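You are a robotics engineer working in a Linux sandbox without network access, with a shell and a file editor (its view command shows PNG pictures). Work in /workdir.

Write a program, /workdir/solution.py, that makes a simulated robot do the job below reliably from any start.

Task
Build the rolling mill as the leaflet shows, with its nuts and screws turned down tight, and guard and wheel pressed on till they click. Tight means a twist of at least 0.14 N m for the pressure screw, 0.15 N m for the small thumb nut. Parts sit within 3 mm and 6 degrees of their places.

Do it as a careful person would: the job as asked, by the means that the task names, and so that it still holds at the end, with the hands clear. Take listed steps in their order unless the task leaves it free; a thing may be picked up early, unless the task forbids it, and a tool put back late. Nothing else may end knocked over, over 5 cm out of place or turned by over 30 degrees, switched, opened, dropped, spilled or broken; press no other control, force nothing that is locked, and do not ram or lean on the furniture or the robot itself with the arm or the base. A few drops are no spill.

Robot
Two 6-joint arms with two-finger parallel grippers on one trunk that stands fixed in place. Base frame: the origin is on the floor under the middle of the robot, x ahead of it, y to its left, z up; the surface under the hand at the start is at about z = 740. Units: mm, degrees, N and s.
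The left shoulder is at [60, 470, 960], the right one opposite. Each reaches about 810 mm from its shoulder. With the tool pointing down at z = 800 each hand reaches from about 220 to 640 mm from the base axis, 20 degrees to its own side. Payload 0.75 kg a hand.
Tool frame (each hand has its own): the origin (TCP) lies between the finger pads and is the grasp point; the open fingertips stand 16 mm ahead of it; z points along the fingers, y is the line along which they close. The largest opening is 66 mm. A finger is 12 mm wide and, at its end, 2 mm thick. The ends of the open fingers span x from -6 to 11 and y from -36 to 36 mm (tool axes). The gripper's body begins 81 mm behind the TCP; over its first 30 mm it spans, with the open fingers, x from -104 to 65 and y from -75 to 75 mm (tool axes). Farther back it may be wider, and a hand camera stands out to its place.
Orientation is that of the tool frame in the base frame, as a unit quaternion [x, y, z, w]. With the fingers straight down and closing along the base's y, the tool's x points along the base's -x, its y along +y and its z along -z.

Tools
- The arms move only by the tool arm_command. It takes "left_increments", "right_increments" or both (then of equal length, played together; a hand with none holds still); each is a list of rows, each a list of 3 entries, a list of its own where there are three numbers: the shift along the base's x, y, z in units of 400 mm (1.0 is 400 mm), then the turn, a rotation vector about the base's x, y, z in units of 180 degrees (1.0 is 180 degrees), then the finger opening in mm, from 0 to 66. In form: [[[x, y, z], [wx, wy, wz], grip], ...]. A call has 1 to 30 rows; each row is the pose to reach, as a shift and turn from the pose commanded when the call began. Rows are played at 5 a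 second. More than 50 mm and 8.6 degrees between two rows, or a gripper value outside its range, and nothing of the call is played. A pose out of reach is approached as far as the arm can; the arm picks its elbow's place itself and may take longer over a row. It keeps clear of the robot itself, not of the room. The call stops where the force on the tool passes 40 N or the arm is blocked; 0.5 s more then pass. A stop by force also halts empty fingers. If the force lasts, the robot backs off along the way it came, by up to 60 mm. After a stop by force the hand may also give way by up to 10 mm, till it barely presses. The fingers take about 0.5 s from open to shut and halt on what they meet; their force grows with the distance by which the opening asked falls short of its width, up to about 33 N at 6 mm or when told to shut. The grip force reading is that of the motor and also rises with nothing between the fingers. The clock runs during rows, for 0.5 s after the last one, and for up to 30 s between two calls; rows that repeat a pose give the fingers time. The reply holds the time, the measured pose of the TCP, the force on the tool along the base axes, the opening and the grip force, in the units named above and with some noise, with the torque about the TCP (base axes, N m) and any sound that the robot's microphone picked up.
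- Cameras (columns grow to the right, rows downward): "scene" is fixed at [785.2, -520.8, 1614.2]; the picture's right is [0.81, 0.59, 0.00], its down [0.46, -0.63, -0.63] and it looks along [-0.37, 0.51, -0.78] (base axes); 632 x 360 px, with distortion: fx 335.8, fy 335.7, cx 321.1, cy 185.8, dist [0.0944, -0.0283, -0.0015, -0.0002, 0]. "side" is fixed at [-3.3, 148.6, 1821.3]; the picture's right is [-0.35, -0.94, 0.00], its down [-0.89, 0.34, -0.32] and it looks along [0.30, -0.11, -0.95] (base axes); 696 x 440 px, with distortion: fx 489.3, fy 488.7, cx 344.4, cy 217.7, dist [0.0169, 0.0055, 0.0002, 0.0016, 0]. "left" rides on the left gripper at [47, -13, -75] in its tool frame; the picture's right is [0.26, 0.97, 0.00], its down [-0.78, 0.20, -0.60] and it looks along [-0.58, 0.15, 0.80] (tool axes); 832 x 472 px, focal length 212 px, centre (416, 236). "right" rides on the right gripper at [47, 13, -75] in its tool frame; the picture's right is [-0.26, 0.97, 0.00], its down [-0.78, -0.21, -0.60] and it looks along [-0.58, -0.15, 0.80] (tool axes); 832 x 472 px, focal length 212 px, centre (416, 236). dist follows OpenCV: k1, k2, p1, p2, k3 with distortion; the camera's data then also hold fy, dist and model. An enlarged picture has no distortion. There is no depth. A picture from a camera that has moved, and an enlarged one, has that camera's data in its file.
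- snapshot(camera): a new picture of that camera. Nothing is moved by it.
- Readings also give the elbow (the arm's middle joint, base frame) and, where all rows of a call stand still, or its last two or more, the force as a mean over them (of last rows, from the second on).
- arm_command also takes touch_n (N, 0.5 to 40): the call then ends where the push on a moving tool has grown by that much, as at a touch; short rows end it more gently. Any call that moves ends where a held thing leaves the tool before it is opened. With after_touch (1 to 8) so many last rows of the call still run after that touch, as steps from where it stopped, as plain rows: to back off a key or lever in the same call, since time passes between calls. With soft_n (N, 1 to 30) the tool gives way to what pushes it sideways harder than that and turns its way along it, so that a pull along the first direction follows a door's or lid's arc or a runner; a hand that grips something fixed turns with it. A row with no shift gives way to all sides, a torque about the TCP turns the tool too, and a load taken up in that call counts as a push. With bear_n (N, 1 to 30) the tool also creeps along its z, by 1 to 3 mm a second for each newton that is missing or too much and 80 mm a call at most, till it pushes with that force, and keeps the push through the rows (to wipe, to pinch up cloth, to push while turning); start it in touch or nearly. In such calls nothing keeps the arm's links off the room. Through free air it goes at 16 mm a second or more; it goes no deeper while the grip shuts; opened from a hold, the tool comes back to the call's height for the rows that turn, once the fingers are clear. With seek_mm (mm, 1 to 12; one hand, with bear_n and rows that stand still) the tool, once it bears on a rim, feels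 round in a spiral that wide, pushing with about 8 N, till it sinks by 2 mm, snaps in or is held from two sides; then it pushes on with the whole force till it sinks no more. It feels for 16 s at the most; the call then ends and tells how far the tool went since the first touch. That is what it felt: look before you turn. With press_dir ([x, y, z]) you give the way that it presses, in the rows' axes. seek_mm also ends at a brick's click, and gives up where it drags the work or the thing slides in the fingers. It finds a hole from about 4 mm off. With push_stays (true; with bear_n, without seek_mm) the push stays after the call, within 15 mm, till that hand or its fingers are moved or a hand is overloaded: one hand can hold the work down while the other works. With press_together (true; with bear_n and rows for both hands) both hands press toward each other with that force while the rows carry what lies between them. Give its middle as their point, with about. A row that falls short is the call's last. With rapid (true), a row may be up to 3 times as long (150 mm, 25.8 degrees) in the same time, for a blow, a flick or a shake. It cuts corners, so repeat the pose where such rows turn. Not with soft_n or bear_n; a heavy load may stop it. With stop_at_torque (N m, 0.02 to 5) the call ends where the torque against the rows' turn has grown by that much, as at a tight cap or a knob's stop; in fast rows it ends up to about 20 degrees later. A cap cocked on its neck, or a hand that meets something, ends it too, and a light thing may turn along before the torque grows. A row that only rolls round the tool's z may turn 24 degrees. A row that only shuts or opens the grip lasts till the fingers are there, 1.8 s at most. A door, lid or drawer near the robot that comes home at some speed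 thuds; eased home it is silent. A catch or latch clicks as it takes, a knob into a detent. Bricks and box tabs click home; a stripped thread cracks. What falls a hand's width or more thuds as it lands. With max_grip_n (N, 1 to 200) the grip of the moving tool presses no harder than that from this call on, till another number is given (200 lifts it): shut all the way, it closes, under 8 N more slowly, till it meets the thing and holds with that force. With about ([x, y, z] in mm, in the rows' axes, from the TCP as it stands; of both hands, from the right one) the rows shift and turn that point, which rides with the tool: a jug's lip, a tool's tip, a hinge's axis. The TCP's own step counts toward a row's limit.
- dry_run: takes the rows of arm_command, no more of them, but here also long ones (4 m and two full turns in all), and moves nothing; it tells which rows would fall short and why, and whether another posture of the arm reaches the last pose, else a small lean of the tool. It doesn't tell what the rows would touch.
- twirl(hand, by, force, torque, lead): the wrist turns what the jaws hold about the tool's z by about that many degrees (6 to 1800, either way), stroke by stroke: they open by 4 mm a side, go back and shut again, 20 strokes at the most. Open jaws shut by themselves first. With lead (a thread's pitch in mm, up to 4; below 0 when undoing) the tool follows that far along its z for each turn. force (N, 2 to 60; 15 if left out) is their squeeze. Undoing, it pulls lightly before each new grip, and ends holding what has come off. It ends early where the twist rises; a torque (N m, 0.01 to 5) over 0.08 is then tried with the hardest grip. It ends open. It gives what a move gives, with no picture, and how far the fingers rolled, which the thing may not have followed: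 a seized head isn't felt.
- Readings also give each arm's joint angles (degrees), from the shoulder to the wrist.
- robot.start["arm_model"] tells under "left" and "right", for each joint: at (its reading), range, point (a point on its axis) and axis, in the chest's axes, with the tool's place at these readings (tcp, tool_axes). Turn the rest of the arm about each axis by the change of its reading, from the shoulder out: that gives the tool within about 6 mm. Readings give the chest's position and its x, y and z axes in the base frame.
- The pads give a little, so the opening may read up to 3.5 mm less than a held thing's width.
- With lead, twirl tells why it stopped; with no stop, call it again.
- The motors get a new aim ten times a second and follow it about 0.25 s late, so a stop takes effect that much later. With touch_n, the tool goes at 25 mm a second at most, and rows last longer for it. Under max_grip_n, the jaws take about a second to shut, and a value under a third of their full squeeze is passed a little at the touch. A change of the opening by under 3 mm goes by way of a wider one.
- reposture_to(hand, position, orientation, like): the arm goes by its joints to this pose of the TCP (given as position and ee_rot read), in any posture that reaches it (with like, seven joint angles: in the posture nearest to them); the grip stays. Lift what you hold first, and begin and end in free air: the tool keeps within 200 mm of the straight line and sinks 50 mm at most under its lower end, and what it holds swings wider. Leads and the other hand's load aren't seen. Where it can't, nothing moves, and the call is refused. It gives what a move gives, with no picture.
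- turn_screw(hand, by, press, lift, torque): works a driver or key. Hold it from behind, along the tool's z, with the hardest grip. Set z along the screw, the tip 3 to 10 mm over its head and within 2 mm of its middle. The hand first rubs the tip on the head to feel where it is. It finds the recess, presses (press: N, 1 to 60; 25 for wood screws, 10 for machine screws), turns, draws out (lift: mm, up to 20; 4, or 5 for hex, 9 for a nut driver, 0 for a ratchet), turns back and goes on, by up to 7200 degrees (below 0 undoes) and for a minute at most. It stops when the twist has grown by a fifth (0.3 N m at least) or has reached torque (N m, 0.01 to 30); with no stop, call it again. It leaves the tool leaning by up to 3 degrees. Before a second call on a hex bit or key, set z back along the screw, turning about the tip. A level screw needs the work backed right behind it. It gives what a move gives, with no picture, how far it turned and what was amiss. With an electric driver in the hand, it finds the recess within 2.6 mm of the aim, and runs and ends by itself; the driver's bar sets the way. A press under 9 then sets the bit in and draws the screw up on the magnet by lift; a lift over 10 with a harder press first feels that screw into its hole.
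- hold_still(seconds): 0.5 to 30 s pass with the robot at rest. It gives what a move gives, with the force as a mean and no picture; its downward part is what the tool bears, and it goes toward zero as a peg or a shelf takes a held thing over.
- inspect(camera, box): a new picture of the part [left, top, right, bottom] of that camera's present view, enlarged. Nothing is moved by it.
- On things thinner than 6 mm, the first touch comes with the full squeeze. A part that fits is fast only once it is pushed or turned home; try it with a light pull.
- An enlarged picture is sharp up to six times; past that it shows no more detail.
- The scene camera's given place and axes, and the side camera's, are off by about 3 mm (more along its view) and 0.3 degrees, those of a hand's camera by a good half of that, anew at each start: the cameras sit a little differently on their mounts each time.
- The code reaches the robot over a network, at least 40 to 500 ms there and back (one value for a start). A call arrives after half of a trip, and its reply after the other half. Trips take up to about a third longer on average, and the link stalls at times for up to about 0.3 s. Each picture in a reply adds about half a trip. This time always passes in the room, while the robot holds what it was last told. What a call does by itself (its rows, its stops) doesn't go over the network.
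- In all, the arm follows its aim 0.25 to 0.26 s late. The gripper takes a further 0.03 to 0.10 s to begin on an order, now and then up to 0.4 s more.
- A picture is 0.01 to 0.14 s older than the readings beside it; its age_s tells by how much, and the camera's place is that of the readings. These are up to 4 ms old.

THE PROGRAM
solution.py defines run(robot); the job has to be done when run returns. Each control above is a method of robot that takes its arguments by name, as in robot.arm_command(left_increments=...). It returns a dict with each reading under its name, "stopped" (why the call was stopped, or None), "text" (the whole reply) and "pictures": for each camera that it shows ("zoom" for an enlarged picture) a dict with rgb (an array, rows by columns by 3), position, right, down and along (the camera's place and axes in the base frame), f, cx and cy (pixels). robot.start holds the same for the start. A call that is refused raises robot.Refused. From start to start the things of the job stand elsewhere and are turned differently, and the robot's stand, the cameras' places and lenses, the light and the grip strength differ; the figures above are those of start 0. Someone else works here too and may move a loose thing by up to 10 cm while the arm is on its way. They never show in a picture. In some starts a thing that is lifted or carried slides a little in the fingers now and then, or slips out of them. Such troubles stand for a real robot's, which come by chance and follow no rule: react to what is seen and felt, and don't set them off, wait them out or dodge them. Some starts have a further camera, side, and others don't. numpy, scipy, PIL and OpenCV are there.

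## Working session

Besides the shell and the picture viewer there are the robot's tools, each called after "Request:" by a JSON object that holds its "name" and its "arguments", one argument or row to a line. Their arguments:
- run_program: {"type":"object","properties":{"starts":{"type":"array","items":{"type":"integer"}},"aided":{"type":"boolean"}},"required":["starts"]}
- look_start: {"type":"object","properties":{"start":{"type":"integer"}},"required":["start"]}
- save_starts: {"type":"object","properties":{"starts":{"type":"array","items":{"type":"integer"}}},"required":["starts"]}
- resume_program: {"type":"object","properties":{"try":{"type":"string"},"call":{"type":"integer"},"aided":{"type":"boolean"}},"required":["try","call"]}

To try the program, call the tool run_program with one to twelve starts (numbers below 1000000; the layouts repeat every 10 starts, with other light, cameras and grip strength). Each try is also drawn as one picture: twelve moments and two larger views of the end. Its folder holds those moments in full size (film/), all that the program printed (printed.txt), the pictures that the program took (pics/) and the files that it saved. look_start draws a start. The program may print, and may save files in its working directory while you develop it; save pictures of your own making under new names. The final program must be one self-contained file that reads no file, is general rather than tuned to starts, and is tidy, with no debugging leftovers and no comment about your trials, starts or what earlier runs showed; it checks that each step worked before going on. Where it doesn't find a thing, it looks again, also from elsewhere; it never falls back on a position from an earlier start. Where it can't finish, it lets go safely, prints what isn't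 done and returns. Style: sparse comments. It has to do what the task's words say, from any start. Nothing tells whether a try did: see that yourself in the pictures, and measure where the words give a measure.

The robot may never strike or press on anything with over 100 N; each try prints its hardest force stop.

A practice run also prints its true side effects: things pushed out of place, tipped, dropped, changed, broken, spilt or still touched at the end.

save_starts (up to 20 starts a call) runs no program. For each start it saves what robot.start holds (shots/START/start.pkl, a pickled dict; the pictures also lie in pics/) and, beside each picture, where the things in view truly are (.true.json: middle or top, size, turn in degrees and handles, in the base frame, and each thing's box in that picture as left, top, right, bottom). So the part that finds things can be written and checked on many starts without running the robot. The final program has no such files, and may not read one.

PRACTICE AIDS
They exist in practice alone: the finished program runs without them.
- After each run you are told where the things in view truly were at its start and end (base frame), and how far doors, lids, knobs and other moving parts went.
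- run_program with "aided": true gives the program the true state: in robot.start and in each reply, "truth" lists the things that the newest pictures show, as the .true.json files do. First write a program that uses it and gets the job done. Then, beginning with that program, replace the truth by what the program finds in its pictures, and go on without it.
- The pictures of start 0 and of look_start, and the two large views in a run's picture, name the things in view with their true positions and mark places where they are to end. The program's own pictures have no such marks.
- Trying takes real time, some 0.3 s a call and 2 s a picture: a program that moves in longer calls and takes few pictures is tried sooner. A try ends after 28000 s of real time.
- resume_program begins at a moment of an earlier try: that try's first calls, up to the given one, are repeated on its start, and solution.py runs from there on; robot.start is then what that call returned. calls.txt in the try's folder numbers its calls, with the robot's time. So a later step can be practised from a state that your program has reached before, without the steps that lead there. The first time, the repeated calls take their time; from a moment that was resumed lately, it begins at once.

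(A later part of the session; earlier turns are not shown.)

```bash
cd /workdir && cat src/50_plan.py src/55_haul.py src/35_terrain.py src/14_kinds.py
```

```text
# ---------------------------------------------------------------- planning

class Seat:
    """A part's place on the frame. It goes in along way: over travel, the last entry of it guided.

    It may be let go early by so much; a thread stops it that far short.
    """

    def __init__(self, kind, pose, travel, entry, early=0, thread=0, way=-Z):
        self.kind, self.pose, self.way = kind, pose, way
        self.travel, self.entry, self.early, self.thread = travel, entry, early, thread

    def short(self, distance):
        return shift(-self.way * distance) @ self.pose


CHEEKS = 45.5, -45.5
STEPS = [[Seat(HALF, shift(x, 0, 44), 70, 70, early=18) for x in CHEEKS],
         [Seat(LONG, shift(0, 0, 60), 71, 14)],
         [Seat(DOUBLE, shift(x, 0, 60), 54, 54, early=12) for x in CHEEKS],
         [Seat(SHORT, shift(0, 0, 93.2), 38, 14)],
         [Seat(HALF, shift(x, 0, 109.2) @ UPENDED, 21, 21, early=12) for x in CHEEKS],
         [Seat(FEED, shift(0, 58 * side, 16), 20, 20) for side in SIGNS],
         [Seat(GUARD, shift(-70.6, 0, 16), 96, 10)],
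         [Seat(YOKE, shift(x, 0, 114), 27, 27, early=8) for x in CHEEKS],
         [Seat(NUT, shift(x, 34 * side, 128), 13, 13, thread=6.5) for x in CHEEKS for side in SIGNS],
         [Seat(SCREW, shift(x, 0, 109.2), 22.3, 22.3, thread=8) for x in CHEEKS],
         [Seat(WHEEL, shift(83, 0, 60), 15, 15, way=-X)]]
SEATS = sum(STEPS, [])

# Tool poses in the wheel's axes with the edges of the fingertips, that far apart, on the hub's face.
HUB_GAP = 16.5
HUB_PUSHES = np.concatenate([shift(7.5, 0, 0) @ turn(X, np.arange(-60, 61, 15)) @ turn(Y, slant) @ DOWN
                             @ turn(Z, spin) @ shift(-edge, 0, -16)
                             for slant in (45, 55, 65) for spin, edge in ((0, 10), (180, -2.5))])

# Where a nut or screw stands between the pads while it is turned, in the tool's axes.
AXLE = np.array([3.0, 0, 11])
TRANSFER = 7.0
# How much wider than the part the jaws open, the margin that they then keep sideways and below, and the cost.
LEEWAYS = (12, 4, 2, 0.0), (8, 2, 1.3, 1.5), (5, 1, 0.9, 4.0), (4, 0, -2.5, 12.0)


def wind_grips(kind):
    """Tool poses in the axes of a nut or screw for turning it."""
    return shift(kind.pinches[0][2][0]) @ DOWN @ turn(Z, SPINS) @ shift(-AXLE)


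def crowding(terrain, tools, width, leeways):
    """The cost of what stands round each tool pose, and how far the jaws may open there."""
    cost, opening, left = np.full(len(tools), np.inf), np.zeros(len(tools)), np.arange(len(tools))
    left = left[terrain.room(tools, BODY_POINTS, 4 * leeways[-1][1] + 1) > leeways[-1][2] + 3]
    tight = 2.0 * (terrain.room(tools[left], BODY_POINTS, 12) < 10)
    for spare, margin, below, price in leeways[::-1]:
        gap = min(width + spare, OPEN)
        fits = terrain.room(tools[left], finger_skin(gap), margin) > below
        left, tight = left[fits], tight[fits]
        cost[left], opening[left] = price + tight, gap
    return cost, opening


class Holds:
    """For each grasp of a part at some pose: what it costs an arm, and the best of its twin tool poses.

    With a load, its own grasp is the only one, and may use up the reserves that planning keeps.
    Askew, the hand comes turned by that much, and the part follows as the jaws shut.
    """

    def __init__(self, arm, kind, pose, terrain, back=40 * Z, early=0, every=1, near=None, load=None, askew=0):
        grasps, widths = (column[::every] for column in kind.grasps[:2])
        if load:
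            grasps, widths = inv(load.hold)[None], np.array([load.width])
        tools = pose @ kind.twins[:, None] @ grasps
        cost = np.where(tools[..., 2, 2] < (0.1 if load else -0.1), np.maximum(tools[..., 2, 2] + 0.6, 0) * 6, np.inf)
        if askew:
            tools = placed(turn(Z, askew) @ tools, apply(tools, PAD)) @ shift(-PAD)
            cost += np.where(abs(tools[..., 2, 1]) < 0.25, 3 + abs(askew) / 5, np.inf)
            widths = np.minimum(widths + 20, OPEN - 5)
        if near is not None:
            cost[~alike(tools, near)] = np.inf
        for offset in (0 * back, back):
            able = cost < np.inf
            cost[able] += arm.strain(shift(offset) @ tools[able], 0 if load else 4, kind.heavy) / 2
        if len(cost) > 8 and not load:
            cost[cost > np.sort(cost, 0)[7]] = np.inf
        if askew:
            able = np.nonzero(cost < np.inf)
            fingers = (inv(pose) @ tools[able] @ shift(np.outer(side * (widths[able[1]] + 5) / 2, Y)) for side in SIGNS)
            near, far = (kind.shape.distance(apply(T, FINGER_POINTS[:150] * (1, side, 1))).min(1)
                         for side, T in zip(SIGNS, fingers))
            tools[able] = tools[able] @ shift(np.outer((far - near) / 2, Y))
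            cost[able] += np.where(near + far > 4, 0, np.inf)
        room, opening, short = np.full(cost.shape, np.inf), np.zeros(cost.shape), np.zeros(cost.shape)
        for width, distance in itertools.product(np.unique(widths), np.linspace(0, early, early // 3 + 1)):
            able = np.nonzero((cost < np.inf) & (widths == width) & (room > distance / 4))
            price, gap = crowding(terrain, shift(unit(back) * distance) @ tools[able], width, LEEWAYS[:3 + bool(load)])
            better = price + distance / 4 < room[able]
            at = tuple(index[better] for index in able)
            room[at], opening[at], short[at] = price[better] + distance / 4, gap[better], distance
        best = np.argmin(cost + room, 0), np.arange(len(grasps))
        self.twin, self.askew = kind.twins[best[0]], askew
        self.cost, self.tool, self.opening, self.early = (cost + room)[best], tools[best], opening[best], short[best]


def pickings(arm, kind, pose, terrain, **options):
    """The holds to pick a part up with: square on, unless those are poor."""
    holds = [Holds(arm, kind, pose, terrain, **options)]
    if holds[0].cost.min() > 7 and norm(pose[:3, 3] - arm.shoulder) < 860:
        holds += [Holds(arm, kind, pose, terrain, askew=askew, **options) for askew in (12, -12, 21, -21, 30, -30, 40, -40)]
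    return min(holds, key=lambda holds: holds.cost.min())


class Planner:
    def __init__(self, scene):
        self.scene = scene

    def at_seat(self, arm, seat, terrain, frame=None, every=1, load=None):
        frame = self.scene.frame if frame is None else frame
        back = -frame[:3, :3] @ seat.way * (seat.travel - seat.thread + 20)
        holds = Holds(arm, seat.kind, frame @ seat.short(seat.thread), terrain, back, seat.early, every, load=load)
        if not load:
            holds.cost += 4 * seat.kind.grasps[3][::every] + 5 * bool(seat.thread) * (1 + holds.tool[:, 2, 2])
        return holds

    def free_spots(self, radius, terrain, keep_clear, depth):
        """Places on level ground with room for that radius, spread over what the arms reach."""
        points = CELLS[::3, ::3].reshape(-1, 2)
        floors = self.scene.floor(points[:, None] + circle((0, 0, 0), Z, radius + 4, 8)[:, :2])
        room = np.array([terrain.height(points, radius + margin) < floors[:, 0] + height
                         for margin, height in ((4, 1), (10, 1), (25, 20), (45, 50), (75, 90))])
        able = (room[0] & (np.ptp(floors, axis=1) == 0) & (abs(points[:, 1]) < 500)
                & (sample(self.scene.inland, points) > radius + 20))
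        if keep_clear is not None:
            able &= KDTree(keep_clear[:, :2]).query(points)[0] > radius + 25
            able &= Delaunay(keep_clear[keep_clear[:, 2] < TABLE + 1, :2]).find_simplex(points) < 0
        reach = np.transpose([norm(points - arm.shoulder[:2], axis=1) for arm in self.scene.arms])
        base = np.where(able, abs(reach - 450).min(1) / 100 - 2 * room.sum(0) + (floors[:, 0] > TABLE), np.inf)
        spots = []
        for wish in ((520, 520), (470, 630), (630, 470), (545, 620), (620, 545), (440, 1100), (1100, 440)) * depth:
            cost = base + (np.maximum(reach - wish, 0) ** 2).sum(1) / 900
            if cost.min() < np.inf:
                spots.append(np.r_[points[cost.argmin()], floors[cost.argmin(), 0]])
                base[norm(points - spots[-1][:2], axis=1) < 28] = np.inf
        return spots

    def stops(self, kind, terrain, keep_clear=None, depth=1, rests=None):
        """Poses in which a part can be set down on its way."""
        shape, stops = kind.shape, []
        for rest, yaws in rests or kind.rests[:kind.steady]:
            corners = apply(resting(shape, rest, (0, 0), 0), shape.corners)
            foot = corners[corners[:, 2] < (40 if keep_clear is None else np.inf), :2]
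            stops += [resting(shape, turn(Z, yaw) @ rest, spot, spot[2])
                      for spot in self.free_spots(int(norm(foot, axis=1).max()), terrain, keep_clear, depth)
                      for yaw in range(0, yaws, 30)]
        return [T for T in stops if terrain.room(T, shape.points[::5], 4) > -1]

    def route(self, part, seat, keep_clear=None, frame=None):
        """The cost of taking a part to its seat, the arm for the first leg, and where that leg ends.

        With some points to keep clear, the first leg ends on the table and away from them.
        """
        kind, arms, terrain = part.kind, self.scene.arms, self.scene.terrain([part])
        pose, poor = self.scene.bedded(part), kind.grasps[2]
        site = (terrain, None) if frame is None else (Terrain(self.scene.backdrop, []), frame)
        routes = [(np.inf, None, None)]
        if keep_clear is None:
            routes += [(np.min(pickings(arm, kind, pose, terrain).cost + poor + self.at_seat(arm, seat, *site).cost),
                        arm, seat) for arm in arms]
        every = len(poor) // 350 * 2 + 1
        for depth, enough in ((1, TRANSFER + 4), (4, 4 * TRANSFER + 4)):
            if min(routes, key=first)[0] < enough:
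                break
            start = np.array([pickings(arm, kind, pose, terrain, every=every).cost + poor[::every] for arm in arms])
            end = np.array([self.at_seat(arm, seat, *site, every).cost + poor[::every] for arm in arms])
            stops = self.stops(kind, terrain, keep_clear, depth) if start.min() < np.inf else []
            if stops:
                halts = np.array([[Holds(arm, kind, T, terrain, every=every).cost for arm in arms] for T in stops])
                to_go = (halts + end).min((1, 2)) + TRANSFER
                onward = (halts + to_go[:, None, None]).min(0) + poor[::every]
                to_go = np.minimum(to_go, (halts + onward).min((1, 2)) + TRANSFER)
                totals = (halts + start).min(2) + np.minimum(to_go, np.inf if keep_clear is None else 50)[:, None]
                stop, arm = np.unravel_index(totals.argmin(), totals.shape)
                routes.append((totals.min(), arms[arm], stops[stop]))
        return min(routes, key=first)

    def frame_cost(self, frames, reserve):
        """How awkward the work is with the frame at each of these poses."""
        def least(tools, back, prices, heavy=False):
            tools, raised = frames[:, None] @ tools, frames[:, None] @ shift(back) @ tools
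            return np.min([np.minimum((arm.strain(tools, reserve, heavy) + arm.strain(raised, reserve, heavy)) / 2,
                                      np.maximum(norm(arm.wrist(tools), axis=2) / 8 - 30, 40)) + price
                           for arm, price in zip(self.scene.arms, prices)], (0, 2))

        footing = sample(self.scene.inland, apply(frames, FRAME_FEET))
        cost = 5 * (footing < 10).sum(1) + 25 * (footing == 0).sum(1) + least(SEATS[-1].pose @ HUB_PUSHES[::3], 30 * X, (0, 0))
        for seat in SEATS:
            tools, poor = seat_tools(seat)
            places = [part.middle for part in self.scene.parts if part.kind is seat.kind] or [np.zeros(3)]
            afar = [np.mean(norm(places - arm.shoulder, axis=1) > 700) for arm in self.scene.arms]
            handover = 60 if seat.kind in (LONG, SHORT, WHEEL) else TRANSFER / 2
            prices = [poor + handover * share for share in afar]
            cost += least(tools, -seat.way * (seat.travel + 20), prices, seat.kind.heavy)
            if seat.thread:
                cost += least(seat.pose @ wind_grips(seat.kind)[::12], (seat.entry + 20) * Z, (0, 0))
        return cost

    def haul(self, gain):
        """The move of the frame that makes the work easiest, or None if none gains that much."""
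        scene, (grips, apart) = self.scene, frame_grips()
        loose = [part for part in scene.parts if part.seat is None and part.kind not in (LONG, SHORT, WHEEL)]
        fixed, touched = scene.terrain(loose + [FRAME]), Bystanders(loose)
        start = np.r_[scene.frame[:2, 3], heading(scene.frame)]
        moves = np.mgrid[330:531:11, -110:133:11, -45:46:9].reshape(3, -1).T - start * (1, 1, 0)
        x, y, yaw = (start + moves * np.linspace(0, 1, 7)[:, None, None]).T
        paths = shift(np.dstack([x, y, np.full(x.shape, TABLE)])) @ turn(Z, yaw)
        rims = apply(paths[:, 1:].astype('f4'), FRAME_RIM).reshape(len(paths), -1, 3)
        clear = (fixed.height(rims, 9) < TABLE + 1).all(1) & (sample(scene.inland, paths[:, -1, :3, 3]) > 44)
        paths, rims, grazed = paths[clear], rims[clear], touched(rims[clear])
        effort = self.frame_cost(paths[:, -1], 8) + norm(moves[clear] / (60, 60, 12), axis=1)
        bound, hand = effort + TRANSFER * touched.count(grazed), hand_points(44)[::3].astype('f4')
        best = self.frame_cost(scene.frame[None], 4)[0] - gain, None
        for k in np.argsort(bound)[:400]:
            if bound[k] > best[0]:
                break
            tools = paths[k] @ grips[:, None]
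            hands = apply(tools.astype('f4'), hand).reshape(len(grips), -1, 3)
            walled = np.where((fixed.height(hands, 7) + 6 < hands[..., 2]).all(1), 0, np.inf)
            left, right = (2 * arm.strain(tools).max(1) + walled for arm in scene.arms)
            near = touched(hands)
            near = near[:, None] | near | grazed[k]
            total = apart + left[:, None] + right + TRANSFER * touched.count(near) + effort[k]
            pair = np.unravel_index(total.argmin(), total.shape)
            if total[pair] < best[0]:
                best = total[pair], Haul(grips[list(pair)], paths[k, -1], np.concatenate([rims[k], *hands[list(pair)]]),
                                         touched.named(near[pair]))
                log('   ', total[pair], apart[pair], left[pair[0]], right[pair[1]])  # DEV
        log('haul', best[0], 'stay', self.frame_cost(scene.frame[None], 4), best[1] and (self.frame_cost(best[1].end[None], 4), best[1].end[:2, 3], round(heading(best[1].end)), [p.kind.name for p in best[1].in_way], best[1].grips[:, :3, 2:].round(1).transpose(0, 2, 1).tolist()))  # DEV
        return best[1]


@functools.lru_cache
def seat_tools(seat):
    """A few unlike tool poses on the frame that put a part into its seat, and how poor each is."""
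    kind, frame = seat.kind, shift(450, 0, TABLE)
    before = [(other.kind.shape, frame @ other.pose) for other in SEATS[:SEATS.index(seat)]]
    terrain = Terrain(np.full(CELLS.shape[:2], TABLE, 'f4'), [(FRAME, frame)] + before)
    grasps, widths, poor, blind = kind.grasps
    tools = seat.short(seat.thread + seat.early) @ kind.twins[:, None] @ grasps
    cost = np.where(tools[..., 2, 2] < -0.1, poor + 4 * blind + np.maximum(tools[..., 2, 2] + 0.6, 0) * 6, np.inf)
    for width in np.unique(widths):
        able = (cost < np.inf) & (widths == width)
        cost[able] += crowding(terrain, frame @ tools[able], width, LEEWAYS[:3])[0]
    tools, cost, chosen = tools[cost < np.inf], cost[cost < np.inf], []
    while len(chosen) < 30 and cost.min() < np.inf:
        chosen.append((tools[cost.argmin()], cost.min()))
        cost[norm(apply(tools - chosen[-1][0], (25, 0, -HAND)), axis=1) < 35] = np.inf
    return [np.array(column) for column in zip(*chosen)]


FRAME_RIM = np.concatenate([grid((-88, 64), (y, y), (0, 0), 12) for y in (-76, 76)]
                           + [grid((x, x), 76, (0, 0), 12) for x in (-88, 64)]).astype('f4')
FRAME_FEET = grid((-80, 56), 68, (0, 0), 200)
Haul = collections.namedtuple('Haul', 'grips end swept in_way')


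@functools.lru_cache
def frame_grips():
    """Tool poses on the frame that take a post low down from outside, and the cost of crowding each pair of them."""
    grips = []
    for a, b, (tilt, z), spin in itertools.product(SIGNS, SIGNS, ((38, 62), (50, 62), (62, 62), (52, 78), (64, 78)), HALF_TURNS):
        post = shift(a * 45.5, b * 31, z)
        grips += [post @ turn(Y, a * tilt) @ DOWN @ spin, post @ turn(X, -b * tilt) @ DOWN @ turn(Z, 90) @ spin]
    grips = np.array([T for T in grips if FRAME.distance(apply(T, hand_points(44))).min() > 1.5])
    hands = apply(grips, hand_points(44)[::2])
    gaps = np.array([KDTree(hand).query(hands, distance_upper_bound=60)[0].min(1) for hand in hands])
    high = (grips[:, 2, 3] - 62) / 4
    return grips, np.where(gaps > 24, np.maximum(48 - gaps, 0) / 2, np.inf) + high + high[:, None]


class Bystanders:
    """Tells, as bits, which of some parts each set of points comes too near."""

    def __init__(self, parts):
        self.parts, self.bits = parts, 1 << np.arange(len(parts))
        self.chart, self.taller = np.zeros(CELLS.shape[:2], int), np.zeros(400, int)
        for part, bit in zip(parts, self.bits):
            corners, cells = apply(part.pose, part.kind.shape.corners), np.zeros(self.chart.shape, 'u1')
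            footprint(cells, corners, 1, CELL)
            self.chart[grown(cells, 4) > 0] |= bit
            self.taller[:int(corners[:, 2].max() - TABLE) + 12] |= bit

    def __call__(self, points):
        heights = np.clip(points[..., 2] - TABLE, 0, 399).astype(int)
        return np.bitwise_or.reduce(sample(self.chart, points) & self.taller[heights], 1)

    def count(self, bits):
        return (np.expand_dims(bits, -1) & self.bits > 0).sum(-1)

    def named(self, bits):
        return list(itertools.compress(self.parts, bits & self.bits))


# ---------------------------------------------------------------- room to move

CORNER, EXTENT = np.array([100, -800]), np.array([852, 1600])
CELL = 4
CELLS = np.dstack(np.mgrid[:EXTENT[0]:CELL, :EXTENT[1]:CELL]) + CORNER + CELL / 2


def footprint(canvas, points, value, cell=1):
    cells = np.round(((points[:, :2] - CORNER) / cell)[:, ::-1] * 8).astype('i4')
    cv2.fillConvexPoly(canvas, cv2.convexHull(cells), float(value), shift=3)


def sample(chart, points):
    """What a chart of the table, of any fineness, holds under the points."""
    cells = (points[..., :2] - CORNER + 0.5) * (len(chart) / EXTENT[0])
    cells = np.clip(cells, 0, np.array(chart.shape) - 1).astype('i4')
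    return chart[cells[..., 0], cells[..., 1]]


class Terrain:
    """The height of whatever stands on the table, a cell to the mm."""

    def __init__(self, backdrop, things):
        heights = np.full(EXTENT, TABLE, 'f4')
        heights[:PLATFORM[0] - CORNER[0] - 12] = PLATFORM[1] - 12
        for shape, T in things:
            for solid, faces in zip(shape.solids, np.split(shape.faces @ inv(T), shape.starts[1:])):
                solid, roof = apply(T, solid), faces[faces[:, 2] > 0.05]
                low = np.clip(solid[:, :2].min(0) - CORNER, 0, EXTENT - 1).astype(int)
                high = np.clip(solid[:, :2].max(0) - CORNER + 2, 1, EXTENT).astype(int)
                patch, covered = heights[low[0]:high[0], low[1]:high[1]], np.zeros(high - low, 'u1')
                footprint(covered, solid[:, :2] - low, 1)
                cells = np.nonzero(covered)
                tops = -((np.transpose(cells) + low + CORNER) @ roof[:, :2].T + roof[:, 3]) / roof[:, 2]
                patch[cells] = np.maximum(patch[cells], np.clip(tops.min(1), solid[:, 2].mean(), solid[:, 2].max()))
        self.maps = {0: np.maximum(heights, backdrop.repeat(CELL, 0).repeat(CELL, 1))}

    def height(self, points, margin):
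        if margin not in self.maps:
            disc = cv2.getStructuringElement(cv2.MORPH_ELLIPSE if margin < 8 else cv2.MORPH_RECT,
                                             (2 * margin + 1,) * 2)
            self.maps[margin] = cv2.dilate(self.maps[0], disc)
        return sample(self.maps[margin], points)

    def room(self, poses, points, margin):
        """How far the points, carried by each pose, stay above all that is within margin of them."""
        points = apply(poses.astype('f4'), points.astype('f4'))
        return (points[..., 2] - self.height(points, margin)).min(-1)


def charted(views, masks, z):
    """For each cell of the table, the share of the views of it in which it lies in the mask."""
    points = np.dstack([CELLS, np.full(CELLS.shape[:2], z)])
    votes, weights = np.zeros((2, *CELLS.shape[:2]))
    for view, mask in zip(views, masks):
        pixels = view.project(points).astype('f4')
        mask, seen = (cv2.remap(m.astype('u1'), pixels, None, cv2.INTER_NEAREST)
                      for m in (mask, view.uncovered(margin=4)))
        weight = seen * (300 / norm(points - view.pose[:3, 3], axis=2)) ** 4
        votes, weights = votes + weight * mask, weights + weight
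    return votes / (weights + 0.01)


# ---------------------------------------------------------------- kinds of parts

class Kind:
    """rests: (attitude, the yaw within which it looks different); twins: turns that change nothing."""

    def __init__(self, name, count, shape, colour, rests, twins, pinches, balance=None, steady=4):
        self.name, self.count, self.shape, self.colour = name, count, shape, colour
        self.rests, self.steady, self.twins, self.pinches = rests, steady, np.array(twins), pinches
        self.balance = shape.centre if balance is None else np.array(balance)
        self.heavy = 'roller' in name
        self.clearest = 0.65 if self.heavy or name == 'wheel' else 0.85

    def attitudes(self, leaning=False):
        if leaning:
            leans = [turn(axis, 24) for axis in (X, Y, -X, -Y)]
            return np.concatenate([turn(Z, np.arange(0, 360, 15)) @ lean @ rest
                                   for rest, yaw in self.rests for lean in leans[:max(yaw // 90, 1)]])
        return np.concatenate([turn(Z, np.arange(0, yaw, 12)) @ rest for rest, yaw in self.rests])

    def grasps(self):
        """Tool poses in the part's axes, their widths, how poor a hold each gives, and if it hides the part's foot."""
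        pad, found = grid(5.5, (0, 0), (-9, 15.5), 1.8), []
        for axis, width, centres in self.pinches:
            across = np.roll(axis, 1)
            start = np.eye(4)
            start[:3, :3] = np.c_[np.cross(axis, across), axis, across]
            skin = [pad + (0, side * (width / 2 - 0.7), 0) for side in SIGNS]
            for centre, slant in itertools.product(centres, range(0, 360, 10)):
                poses = shift(centre) @ turn(axis, slant) @ start @ shift(np.outer(np.arange(-62, 4, 2.0), Z))
                touch = np.logical_and(*(self.shape.distance(apply(poses, side)) < 0 for side in skin))
                for k in touch.any(1).argmax() + np.array([2, 3, 4, 6, 9]):
                    if k >= len(poses) or touch[k].sum() < 10:
                        continue
                    lever = norm(np.cross(apply(poses[k], pad[touch[k]].mean(0)) - self.balance, axis))
                    shallow = max(pad[touch[k], 2].min() - 7, 0)
                    cost = 30 / touch[k].sum() + lever * self.shape.radius / 1200 + (shallow / 3) ** 2
                    found += [(tool, width, cost, self.hides_foot(tool)) for tool in poses[k] @ HALF_TURNS @ shift(-PAD)
                              if self.shape.distance(apply(tool, hand_points(width + 3))).min() > 0.3]
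        return [np.array(column) for column in zip(*found)]

    def same_pose(self, A, B, mm=4):
        return (alike(A @ self.twins, B) & (norm(apply(A, self.shape.centre) - apply(B, self.shape.centre)) < mm)).any()

    def hides_foot(self, tool):
        if self not in TALL:
            return False
        foot = self.shape.points[self.shape.points[:, 2] < 1]
        return np.any([self.shape.hides(foot, eye) for eye in apply(tool, EYES)], 0).mean() > 0.85


def about(point, T):
    return shift(point) @ T @ shift(-np.array(point))


UPRIGHT, UPENDED, ON_SIDE, ON_END = np.eye(4), turn(X, 180), turn(Y, 90), turn(X, 90)
HALF_TURNS = turn(Z, [0, 180])
SPINS = np.arange(0, 360, 15)

HALF = Kind('half bearing', 4, bearing_shape(16, [16]), 'copper',
            [(UPRIGHT, 180), (UPENDED, 180), (ON_SIDE, 360), (ON_END, 360)], HALF_TURNS,
            [(X, 25, [(0, 0, 4.5), (0, 13, 8)]), (Y, 42, [(0, 0, 8)]), (Z, 16, [(0, 13, 8)])])
DOUBLE = Kind('double bearing', 2, bearing_shape(33.2, [0, 33.2]), 'brass',
              [(UPRIGHT, 180), (ON_SIDE, 180), (ON_END, 180)],
              [*HALF_TURNS, *about((0, 0, 16.6), UPENDED @ HALF_TURNS)],
              [(X, 25, [(0, 0, 16.6), (0, 13, 24), (0, -13, 24)]), (Y, 42, [(0, 0, 16.6)]),
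               (Z, 33.2, [(0, 13, 16.6)])])
LONG, SHORT = (Kind(name + ' roller', 1, shape, 'grey', [(UPRIGHT, 360)], turn(X, SPINS),
                    [(Y, 32, [(-7, 0, 0)])], (-7, 0, 0))
               for name, shape in (('long', roller_shape(73, stub=True)), ('short', roller_shape(60))))
FEED = Kind('feed table', 2, feed_shape(), 'grey',
            [(UPRIGHT, 180), (UPENDED, 180), (turn(Y, 74.9), 360), (turn(X, 59.1), 360)], HALF_TURNS,
            [(X, 43.8, [(0, y, 60.5) for y in (0, 18, 34)]), (X, 13.9, [(0, 0, 35)]), (Y, 13.9, [(0, 0, 35)])],
            (0, 0, 50), steady=2)
GUARD = Kind('guard', 1, guard_shape(), 'brass',
             [(UPRIGHT, 360), (ON_SIDE, 360), (turn(Y, -90), 360), (ON_END, 360), (turn(X, -90), 360)], [UPRIGHT],
             [(Y, 49, [(0, 0, z) for z in (90, 75, 50)]), (X, 20.4, [(0, y, z) for y in (22, -22) for z in (92, 70)])])
YOKE = Kind('yoke', 2, yoke_shape(), 'grey', [(UPRIGHT, 180), (ON_END, 360), (turn(X, 175), 180), (ON_SIDE, 360)],
            HALF_TURNS, [(X, 20, [(0, y, 7) for y in (0, 18, 34)]), (Z, 14, [(0, y, 7) for y in (22, 36)])], steady=2)
NUT = Kind('nut', 4, nut_shape(), 'brass', [(UPRIGHT, 1), (UPENDED, 1), (ON_END, 360), (turn(X, 52), 360)],
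           turn(Z, SPINS), [(Y, 22.3, [(0, 0, 10)])], (0, 0, 9), steady=3)
SCREW = Kind('pressure screw', 2, screw_shape(), 'grey', [(UPRIGHT, 1), (UPENDED, 1), (turn(X, 76.8), 360)],
             turn(Z, SPINS), [(Y, 29.4, [(0, 0, 53.6)])], (0, 0, 45), steady=3)
WHEEL = Kind('wheel', 1, wheel_shape(), 'red', [(UPRIGHT, 360), (ON_SIDE, 1), (turn(Y, -90), 1)],
             turn(X, SPINS), [(X, 12.2, [(0, 0, 30)])], (0, 0, 0), steady=0)
TALL, SNAPPING = (FEED, GUARD, SCREW), (GUARD, WHEEL)
# Turns after which a part looks nearly, but not quite, the same, and which of its axes they reverse.
LOOKALIKES = {HALF: (about((0, 0, 8), UPENDED), 2), YOKE: (about((0, 0, 7), UPENDED), 2),
              NUT: (about((0, 0, 10), UPENDED), 2), GUARD: (HALF_TURNS[1], 0), WHEEL: (HALF_TURNS[1], 0)}
KINDS = LONG, SHORT, FEED, GUARD, WHEEL, YOKE, SCREW, DOUBLE, HALF, NUT
```

```bash
cd /workdir && cat src/20_vision.py src/dev.py && cat tools/t18.py tools/R && cat tools/mock.py
```

```text
# ---------------------------------------------------------------- pictures

class View:
    """One picture of a hand camera, or a scaled part of it."""

    def __init__(self, picture, arm):
        self.rgb, self.f = picture['rgb'], picture['f']
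        self.centre = np.array([picture['cx'], picture['cy']]) - 0.5
        self.arm, self.fingers = arm, finger_shape(round(arm.gap))
        self.joints = arm.ik(camera_pose(picture) @ inv(arm.given_mount))
        self.tool, self.pose = arm.true_poses(self.joints)
        self.levels, self.masks = {}, {}

    def local(self, points):
        return (points - self.pose[:3, 3]) @ self.pose[:3, :3]

    def project(self, points):
        local = self.local(points)
        return self.centre + self.f * local[..., :2] / np.maximum(local[..., 2:], 5)

    def scale(self, point):
        """Pixels per mm at that point."""
        return self.f / max(self.local(point)[2], 5)

    def ground(self, pixels, z):
        flat = (np.asarray(pixels, float) - self.centre) / self.f
        rays = flat @ self.pose[:3, :2].T + self.pose[:3, 2]
        return self.pose[:3, 3] + rays * (z - self.pose[2, 3]) / np.minimum(rays[..., 2:], -1e-3)

    def within(self, pixels, border=3):
        return ((pixels > border) & (pixels < np.array(self.rgb.shape[1::-1]) - border - 1)).all(-1)

    def sees(self, points, others=()):
        seen = self.within(self.project(points)) & (self.local(points)[:, 2] > 25)
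        eye = self.pose[:3, 3]
        rays = unit(points - eye)
        for shape, T in [(self.fingers, self.tool), *others]:
            middle = apply(T, shape.centre) - eye
            near = seen & (norm(np.cross(rays, middle), axis=-1) < shape.radius)
            if near.any():
                seen[near] = ~shape.hides(apply(inv(T), points[near]), apply(inv(T), eye))
        return seen

    def edges(self, shape, T, others=()):
        """Visible edge points, their pixels and normals, and the share of edges not hidden."""
        points, along = shape.outline(apply(inv(T), self.pose[:3, 3]))
        points, along = apply(T, points), along @ T[:3, :3].T
        seen = self.sees(points, others)
        points, along = points[seen], along[seen]
        pixels = self.project(points)
        normals = unit(self.project(points + 0.1 * along) - pixels)[:, ::-1] * (1, -1)
        return points, pixels, normals, seen.mean() if len(seen) else 0.0

    def silhouette(self, *things):
        canvas = np.zeros(self.rgb.shape[:2], 'u1')
        for shape, T in things:
            pixels = np.round(np.clip(self.project(apply(T, shape.corners)), -1e4, 1e4) * 8).astype('i4')
            for solid in np.split(pixels, np.cumsum([len(s) for s in shape.solids[:-1]])):
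                cv2.fillConvexPoly(canvas, cv2.convexHull(solid), 1, shift=3)
        return canvas

    def uncovered(self, things=(), margin=0):
        """Where neither the fingers nor those things are in the picture."""
        return grown(self.silhouette((self.fingers, self.tool), *things), margin) == 0

    def shade(self, colour):
        """Where the picture has that colour, taking copper and brass for one."""
        masks = self.masks = self.masks or colours(self)
        return masks['copper'] | masks['brass'] if colour in ('copper', 'brass') else masks[colour]

    def aimed(self, point, scale, size):
        """A small view from the same place straight at the point, and a warp of pictures into it."""
        view = copy.copy(self)
        local = self.local(point)
        view.pose, view.f = self.pose @ swing(Z, local), scale * norm(local)
        view.centre, view.rgb = np.full(2, size // 2), np.zeros((size, size, 3), 'u1')
        rays = np.dstack([*(np.mgrid[:size, :size][::-1] - size // 2), np.full((size, size), view.f)])
        source = self.project(apply(view.pose, rays)).astype('f4')
        blur = 0.3 + 0.4 * self.scale(point) / scale
        return view, lambda image: cv2.remap(cv2.GaussianBlur(image.astype('f4'), (0, 0), blur),
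                                             source, None, cv2.INTER_LINEAR)

    def level(self, k):
        """The picture halved k times, and the contrast that its grain alone gives."""
        if k not in self.levels:
            if k:
                image = cv2.pyrDown(self.level(k - 1)[0])
            else:
                image = cv2.GaussianBlur(16 * np.sqrt(self.rgb.astype('f4') + 5), (0, 0), 0.8)
            grain = np.median(norm(image[::3, 2::3] - image[::3, :-2:3], axis=2))
            self.levels[k] = image, 1.5 * grain + 3
        return self.levels[k]

    def steps(self, pixels, normals, reach):
        """Offsets and weights of the strongest contrasts within reach along each normal."""
        k = int(np.clip(np.ceil(np.log2(reach / 10)), 0, 4))
        image, grain = self.level(k)
        count = max(3, int(np.ceil(reach / 2 ** k)))
        line = pixels[:, None] / 2 ** k + np.arange(-count - 2, count + 3)[:, None] * normals[:, None]
        profile = 0
        for aside in (-1.5, 0, 1.5):
            grid = (line + aside * (normals[:, None, ::-1] * (1, -1))).astype('f4')
            profile = profile + cv2.remap(image, grid, None, cv2.INTER_LINEAR,
                                          borderMode=cv2.BORDER_REPLICATE) / 3
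        contrast = norm(profile[:, 2:] - profile[:, :-2], axis=2)
        a, b, c = contrast[:, :-2], contrast[:, 1:-1], contrast[:, 2:]
        peaks = np.where((b > a) & (b >= c), b, 0)
        best = np.argsort(-peaks, 1)[:, :3]
        a, b, c, peaks = (np.take_along_axis(v, best, 1) for v in (a, b, c, peaks))
        offsets = best - count + np.clip(0.5 * (a - c) / (a - 2 * b + c - 1e-6), -0.5, 0.5)
        return offsets * 2 ** k, peaks ** 2 / (peaks ** 2 + grain ** 2)


def camera_pose(picture):
    T = shift(picture['position'])
    axes = np.transpose([picture['right'], picture['down'], picture['along']])
    T[:3, :3] = Rotation.from_matrix(axes).as_matrix()
    return T


ON_TABLE = np.diag([4, 4, 0, 0, 0, 0.1])


class Fit:
    """A pose drawn to the edges in some views; the prior is a weight matrix on the step from it."""

    def __init__(self, shape, start, views, reach=3.0, others=(), prior=None):
        self.pose, self.score, self.seen, self.evidence = start, 0.0, 0.0, 0.0
        self.weight = np.zeros((6, 6))
        prior = np.zeros((6, 6)) if prior is None else prior
        damping = np.diag([(shape.radius / 57) ** 2] * 3 + [1] * 3) * 0.02
        for reach in [*np.geomspace(max(reach, 1.0), 1.0, 2 + int(np.log2(max(reach, 1)))), 0.8]:
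            rows = [self.measure(shape, view, reach, others) for view in views]
            rows = [row for row in rows if row]
            if not rows:
                self.score = 0.0
                return
            slopes, offsets, strength, finest, seen = (np.concatenate(v) for v in zip(*rows))
            step, home = np.zeros(6), step_between(self.pose, start, shape.centre)
            for width in np.geomspace(reach / 2, reach / 5, 6):
                width = np.maximum(width, finest)[:, None]
                errors = (offsets - (slopes @ step)[:, None]) / width
                weights = strength * np.exp(-errors ** 2 / 2)
                weights /= (weights.sum(1, keepdims=True) + 0.2) * 12 * width ** 2
                self.weight = slopes.T @ (slopes * weights.sum(1, keepdims=True))
                step = np.linalg.solve(self.weight + prior + damping,
                                       slopes.T @ (weights * offsets).sum(1) + prior @ home)
            self.pose = nudged(self.pose, step, shape.centre)
        support = (strength * np.exp(-errors ** 2 / 6)).max(1)
        self.score, self.seen, self.evidence = support.mean(), seen.mean(), (support - 0.4).sum() * shape.spacing

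    def measure(self, shape, view, reach, others):
        points, pixels, normals, seen = view.edges(shape, self.pose, others)
        if len(points) < 15:
            return None
        middle = apply(self.pose, shape.centre)
        scale, local = view.scale(middle), view.local(points)
        offsets, strength = view.steps(pixels, normals, reach * scale)
        depth = local[:, 2:]
        push = np.c_[normals, -(normals * local[:, :2] / depth).sum(1)] @ view.pose[:3, :3].T
        slopes = np.c_[np.radians(np.cross(points - middle, push)), push]
        return slopes, offsets * depth / view.f, strength, np.full(len(points), 0.7 / scale), [seen]


def search(shape, view, mask, blob, attitudes, others=(), keep=3, floor=TABLE):
    """Fits of a shape to a blob of a mask, from those attitudes that cover and match it best."""
    seed = view.ground(np.argwhere(blob).mean(0)[::-1], floor + shape.centre[2])
    small, warp = view.aimed(seed, 28 / shape.radius, 130)
    votes = warp(view.uncovered(others) * (2.0 * mask - 1))
    slants, nudges = slant_maps(warp(view.level(0)[0])), np.mgrid[-3:4, -3:4].reshape(2, -1).T

    def slid(T, pixels):
        middle = apply(T, shape.centre)
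        return shift(small.ground(small.project(middle) + pixels, middle[2]) - middle) @ T

    def cover(T):
        stamp = small.silhouette((shape, T))
        x, y, w, h = cv2.boundingRect(stamp)
        if not w * h:
            return 0.0, T
        covers = cv2.matchTemplate(votes, stamp[y:y + h, x:x + w].astype('f4'), cv2.TM_CCORR)
        _, best, _, at = cv2.minMaxLoc(covers)
        return best, slid(T, np.subtract(at, (x, y)))

    def match(covered, T):
        _, pixels, normals, _ = small.edges(shape, T, others)
        if len(pixels) < 15:
            return 0.0, T
        at = np.clip(np.round(pixels).astype(int) + nudges[:, None], 0, 129)
        slant = np.round(np.arctan2(normals[:, 1], normals[:, 0]) * 8 / np.pi).astype(int) % 8
        matches = slants[slant, at[..., 1], at[..., 0]].mean(1)
        return matches.max() * covered, slid(T, nudges[matches.argmax()])

    def ranked(entries):
        return [T for _, T in sorted(entries, key=lambda entry: -entry[0])]

    poses = [resting(shape, attitude, seed, floor) for attitude in attitudes]
    poses = ranked(cover(slid(T, small.centre - small.project(apply(T, shape.centre)))) for T in poses)
    poses = ranked(match(*cover(T)) for T in poses[:14 * keep])
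    return [Fit(shape, T, [view], shape.radius / 9, others) for T in poses[:keep]]


def resting(shape, attitude, spot, floor=TABLE):
    about = attitude @ shift(-shape.centre)
    return shift(spot[0], spot[1], floor - apply(about, shape.corners)[:, 2].min()) @ about


def slant_maps(image):
    """For eight edge slants, how much each pixel lies on such an edge."""
    gx, gy = cv2.Sobel(image, -1, 1, 0) / 4, cv2.Sobel(image, -1, 0, 1) / 4
    maps = []
    for a in np.arange(8) * np.pi / 8:
        across = norm(gx * np.cos(a) + gy * np.sin(a), axis=2)
        contrast = np.maximum(across - norm(gy * np.cos(a) - gx * np.sin(a), axis=2), 0)
        maps.append(cv2.GaussianBlur((contrast / (contrast + 12)).astype('f4'), (0, 0), 0.7))
    return np.array(maps)


def blobs(mask, least):
    count, labels, stats, _ = cv2.connectedComponentsWithStats(mask.astype('u1'))
    order = sorted(range(1, count), key=lambda k: -stats[k, cv2.CC_STAT_AREA])
    return [labels == k for k in order if stats[k, cv2.CC_STAT_AREA] >= least]



# Log red over green and log green over blue, taken from the table's.
HUES = {'table': [(0, 0), (-0.03, 0.02)],
        'wood': [(0.3, 0.18), (0.34, 0.26), (0.39, 0.38), (0.45, 0.5), (0.2, 0.12), (0.22, 0.04)],
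        'copper': [(0.47, 0.32), (0.56, 0.38), (0.66, 0.5), (0.8, 0.72)],
        'brass': [(0.11, 0.3), (0.22, 0.45), (0.33, 0.62), (0.45, 0.85), (0.4, 1.3)],
        'red': [(0.6, 0.08), (0.8, 0.15), (1.2, 0.3)],
        'grey': [(0.08, -0.15), (0.12, -0.09)],
        'blue': [(-0.08, -0.3), (-0.25, -0.6)]}


def hue_table():
    cells = np.dstack(np.mgrid[-128:128, -128:128]) / 80
    return np.argmin([norm(cells[:, :, None] - hues, axis=3).min(2) for hues in HUES.values()], 0)


HUE_TABLE = hue_table()


def hues(view, blur):
    red, green, blue = np.moveaxis(np.log(cv2.GaussianBlur(view.rgb.astype('f4'), (0, 0), blur) + 6), -1, 0)
    return np.dstack([red - green, green - blue])


def colours(view):
    """A mask for each of the colours of HUES."""
    cells = (hues(view, 0.7 + view.f / 1500) - view.arm.table_hue) * 80 + 128.5
    labels = HUE_TABLE[tuple(np.moveaxis(np.clip(cells, 0, 255).astype(int), -1, 0))]
    masks = {name: (labels == k).astype('u1') for k, name in enumerate(HUES)}
    light = cv2.GaussianBlur(view.rgb[..., 1], (0, 0), 1)
    usual = np.median(np.append(light[labels < 2], 100))
    masks['dark'] = masks['grey'] & (light < 0.85 * usual)
    return masks


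def grown(mask, pixels):
    """Dilated by so many pixels, or eroded for a number below 0."""
    disc = cv2.getStructuringElement(cv2.MORPH_ELLIPSE, (2 * int(abs(pixels) + 0.5) + 1,) * 2)
    return (cv2.dilate if pixels > 0 else cv2.erode)(mask.astype('u1'), disc)
import pickle, time
np.set_printoptions(linewidth=200, suppress=True, precision=2)
_LOG, TRACE, _F = [], [], []
def log(*a):
    if not _LOG: _LOG.append(open('log.txt', 'w'))
    print(*[f'{x:.2f}' if isinstance(x, (float, np.floating)) else re.sub(r'\s+', ' ', str(x)) for x in a], file=_LOG[0], flush=True)
def trace(arm, what, n):
    TRACE.append((arm.name, arm.reply['clock'], n, arm.q.copy(), arm.aim.copy(), arm.want.copy(), arm.slack.copy(), arm.force, arm.gap))
    if 'out of reach' in arm.reply['text']: log('SHORT', arm.name, arm.reply['clock'], arm.reply['text'].split('out of reach')[1][:200])
    if arm.reply['stopped']: log('STOP', arm.name, arm.reply['clock'], arm.reply['stopped'], arm.force)
def keep(name, thing):
    pickle.dump(thing, open(name + '.pkl', 'wb'))

_SHOWN = [0]
def show(view, things, others=()):
    im = ((view.rgb[:, :, ::-1] / 255.) ** .75 * 255).astype('u1').copy()
    for (sh, T), colour in zip(things, ((0, 255, 0), (255, 0, 255), (0, 255, 255)) * 9):
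        for x, y in view.edges(sh, T, [o for o in others if o[1] is not T])[1]: cv2.circle(im, (int(x * 16), int(y * 16)), 13, colour, -1, cv2.LINE_AA, 4)
    _SHOWN[0] += 1; cv2.imwrite(f'o{_SHOWN[0]:03d}.jpg', im, [1, 88]); log(f'    [o{_SHOWN[0]:03d}]')

def save_state(f, name):
    sc = f.scene
    keep(name, dict(arms=[{k: v for k, v in a.__dict__.items() if k not in ('robot', 'reply')} for a in sc.arms], frames=sc.frames, sightings=sc.sightings,
                    parts=[(KINDS.index(p.kind), p.pose, p.quality, p.seat, p.spread) for p in sc.parts], leads=[p.lead for p in sc.parts], boards=[(BOARDS.index(s), T) for s, T in sc.boards],
                    ncalls=getattr(f.robot, 'ncalls', 0), backdrop=sc.backdrop, inland=sc.inland, busy=sc.busy and sc.arms.index(sc.busy), decoys=sc.decoys,
                    fitted=[(SEATS.index(s), sc.parts.index(p)) for s, p in f.fitted.items() if p in sc.parts]))
    log('SAVED', name, 'clock', max(a.reply['clock'] for a in sc.arms), 'call', getattr(f.robot, 'ncalls', None))
def load_state(robot, path):
    import types
    s = pickle.load(open(path, 'rb')); real = robot.start; robot.ncalls = s.get('ncalls', 0)
    f = Fitter(types.SimpleNamespace(start=pickle.load(open('/workdir/shots/0/start.pkl', 'rb')))); sc = f.scene; f.robot = sc.robot = robot
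    for a, d in zip(sc.arms, s['arms']):
        a.__dict__.update(d); a.robot = robot; a.adrift = True
        if real and 'clock' in real: a.reply = real
    sc.frames, sc.sightings, sc.backdrop, sc.inland = s['frames'], s['sightings'], s['backdrop'], s['inland']
    sc.boards = [(BOARDS[k], T) for k, T in s['boards']]; sc.busy = None if s['busy'] is None else sc.arms[s['busy']]
    sc.decoys = s.get('decoys', [])
    for k, T, q, seat, spread in s['parts']:
        p = Part(KINDS[k], T, q, types.SimpleNamespace(pose=shift(400, 0, 1050))); p.seat, p.spread = seat, spread; p.quality = 2 if seat is not None else q; sc.parts.append(p)
    for p, lead in zip(sc.parts, s.get('leads', [])): p.lead = lead
    f.fitted = {SEATS[i]: sc.parts[j] for i, j in s.get('fitted', [])}
    return f
class Counting:
    """counts the calls, so that a saved state names the call to resume from"""
    def __init__(self, robot): self._r, self.ncalls, self.start, self.Refused = robot, 0, robot.start, robot.Refused
    def __getattr__(self, name):
        def call(**k):
            self.ncalls += 1
            return getattr(self._r, name)(**k)
        return call
def guarded(fn):
    import traceback
    try: fn()
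    except Exception:
        log('EXC', ' | '.join(l.strip() for l in traceback.format_exc().splitlines()[-7:] if '^^' not in l and '~~' not in l)); print(traceback.format_exc()[-200:])
    keep('trace', TRACE)
    for f in _F: save_state(f, 'end')
from off import *
import time,S
S.log=print
def case(d,state,kind,pics):
    f=state_of(f'{d}/{state}.pkl'); sc=f.scene; views=[]
    others=sc.things(boards=False)
    for n in pics:
        p=glob.glob(f'{d}/pics/{n:03d}_*.png')[0]; arm=sc.arms['right' in p]; arm.gap=66; v=View(picture(p),arm)
        fit=Fit(FRAME,sc.frame,[v],6,others[1:],ON_TABLE); print(n,round(fit.score,2),round(fit.seen,2),step_between(sc.frame,fit.pose))
        if fit.score>.5: v.pose,v.tool=(sc.frame@inv(fit.pose)@T for T in (v.pose,v.tool))
        views.append(v)
    kin=[(p.kind.shape,p.pose if p.seat is None else sc.frame@p.seat) for p in sc.parts if (p.kind.colour=='grey')==(kind.colour=='grey')]
    t=time.time(); q,fit=hunt(kind,views,others,kin,sc.frame); print(q,fit.info,'t',time.time()-t); print(inv(sc.frame)@fit.pose)
    ims=[]
    for v in views:
        im=overlay(v,[(kind.shape,fit.pose)],others=others,k=3); c=(v.project(apply(fit.pose,kind.shape.centre))*3).astype(int); im=cv2.copyMakeBorder(im,400,400,400,400,0); c=np.clip(c,-150,[2650,1560])+400; ims.append(im[c[1]-200:c[1]+200,c[0]-200:c[0]+200])
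    cv2.imwrite('/workdir/pics/m.png',np.hstack(ims))
if __name__=='__main__':
    case('/workdir/runs/'+sys.argv[1],sys.argv[2],eval(sys.argv[3]),eval(sys.argv[4]))
#!/bin/bash
# R STATEPATH 'python statements using f, sc' : builds a resume program
cat > /workdir/mains/r.py <<EOT


def run(robot):
    f=load_state(Counting(robot),'/workdir/runs/$1.pkl'); sc=f.scene
    def go():
$(echo "$2" | sed 's/^/        /')
    guarded(go)
EOT
cd /workdir; python3 build.py mains/r.py; python3 -c "
import pickle; print('resume call',pickle.load(open('/workdir/runs/$1.pkl','rb'))['ncalls'])"
"""smoke test of the handling code on an ideal arm, with the vision stubbed out"""
from off import *
import S
class Ideal:
    Refused=type('Refused',(Exception,),{})
    def __init__(s,sc): s.sc=sc; s.T={a.name:a.fk(a.q) for a in sc.arms}; s.gap={a.name:66. for a in sc.arms}; s.clock=0; s.width=20; s.snap=False
    def reply(s):
        r=dict(clock=s.clock,stopped=None,text='heard: snap' if s.snap else '')
        for a in s.sc.arms:
            n=a.name; T=a.fk(a.ik(s.T[n])+sag(a.ik(s.T[n])))
            r.update({n+'_position':T[:3,3],n+'_ee_rot':Rotation.from_matrix(T[:3,:3]).as_quat(),n+'_finger_gap':s.gap[n],n+'_ft_force':[0,0,0],n+'_torque':[0,0,.4],n+'_joint angles':[0]*7})
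        return r
    def arm_command(s,**k):
        for n in s.T:
            if n+'_increments' in k:
                rows=k[n+'_increments']; assert 0<len(rows)<=30; d,w,g=rows[-1]; s.T[n]=nudged(s.T[n],np.r_[np.array(w)*180,np.array(d)*400]); s.gap[n]=max(g,s.width); s.clock+=len(rows)/5+.5
        return s.reply()
    def reposture_to(s,hand,position,orientation,like):
        T=shift(position); T[:3,:3]=Rotation.from_quat(orientation).as_matrix(); s.T[hand]=T; return s.reply()
if __name__=='__main__':
    f=state_of('/workdir/runs/'+sys.argv[1]+'.pkl'); sc=f.scene; rb=Ideal(sc); f.robot=sc.robot=rb
    for a in sc.arms: a.robot=rb; a.reply=rb.reply()
    S.stiction=lambda q:np.full(6,1e-3)
    S.log=lambda *a:(print(*[np.round(x,1) if isinstance(x,(float,np.ndarray)) else x for x in a]) if re.match(sys.argv[3] if len(sys.argv)>3 else 'TROUBLE|route',a[0].strip()) else None)
    Scene.sight_frame=lambda s,*a,**k:s.frame; Scene.examine=lambda *a,**k:True; Scene.review=lambda *a:None; Scene.make_sure=lambda *a:True
    Load.measure=lambda s:True; Arm.holds=lambda s,w:True; Fitter.gauge=lambda s,seat,m:(s.scene.frame,6)
    for i in eval(sys.argv[2]):
        seat=SEATS[i]; rb.snap=seat.kind is GUARD
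        if seat.thread: f.persist(lambda:f.insert(f.fetch(seat),seat))
        else: f.persist(f.insert,f.fetch(seat),seat)
        print('done',i,round(rb.clock))
    f.leave()
```

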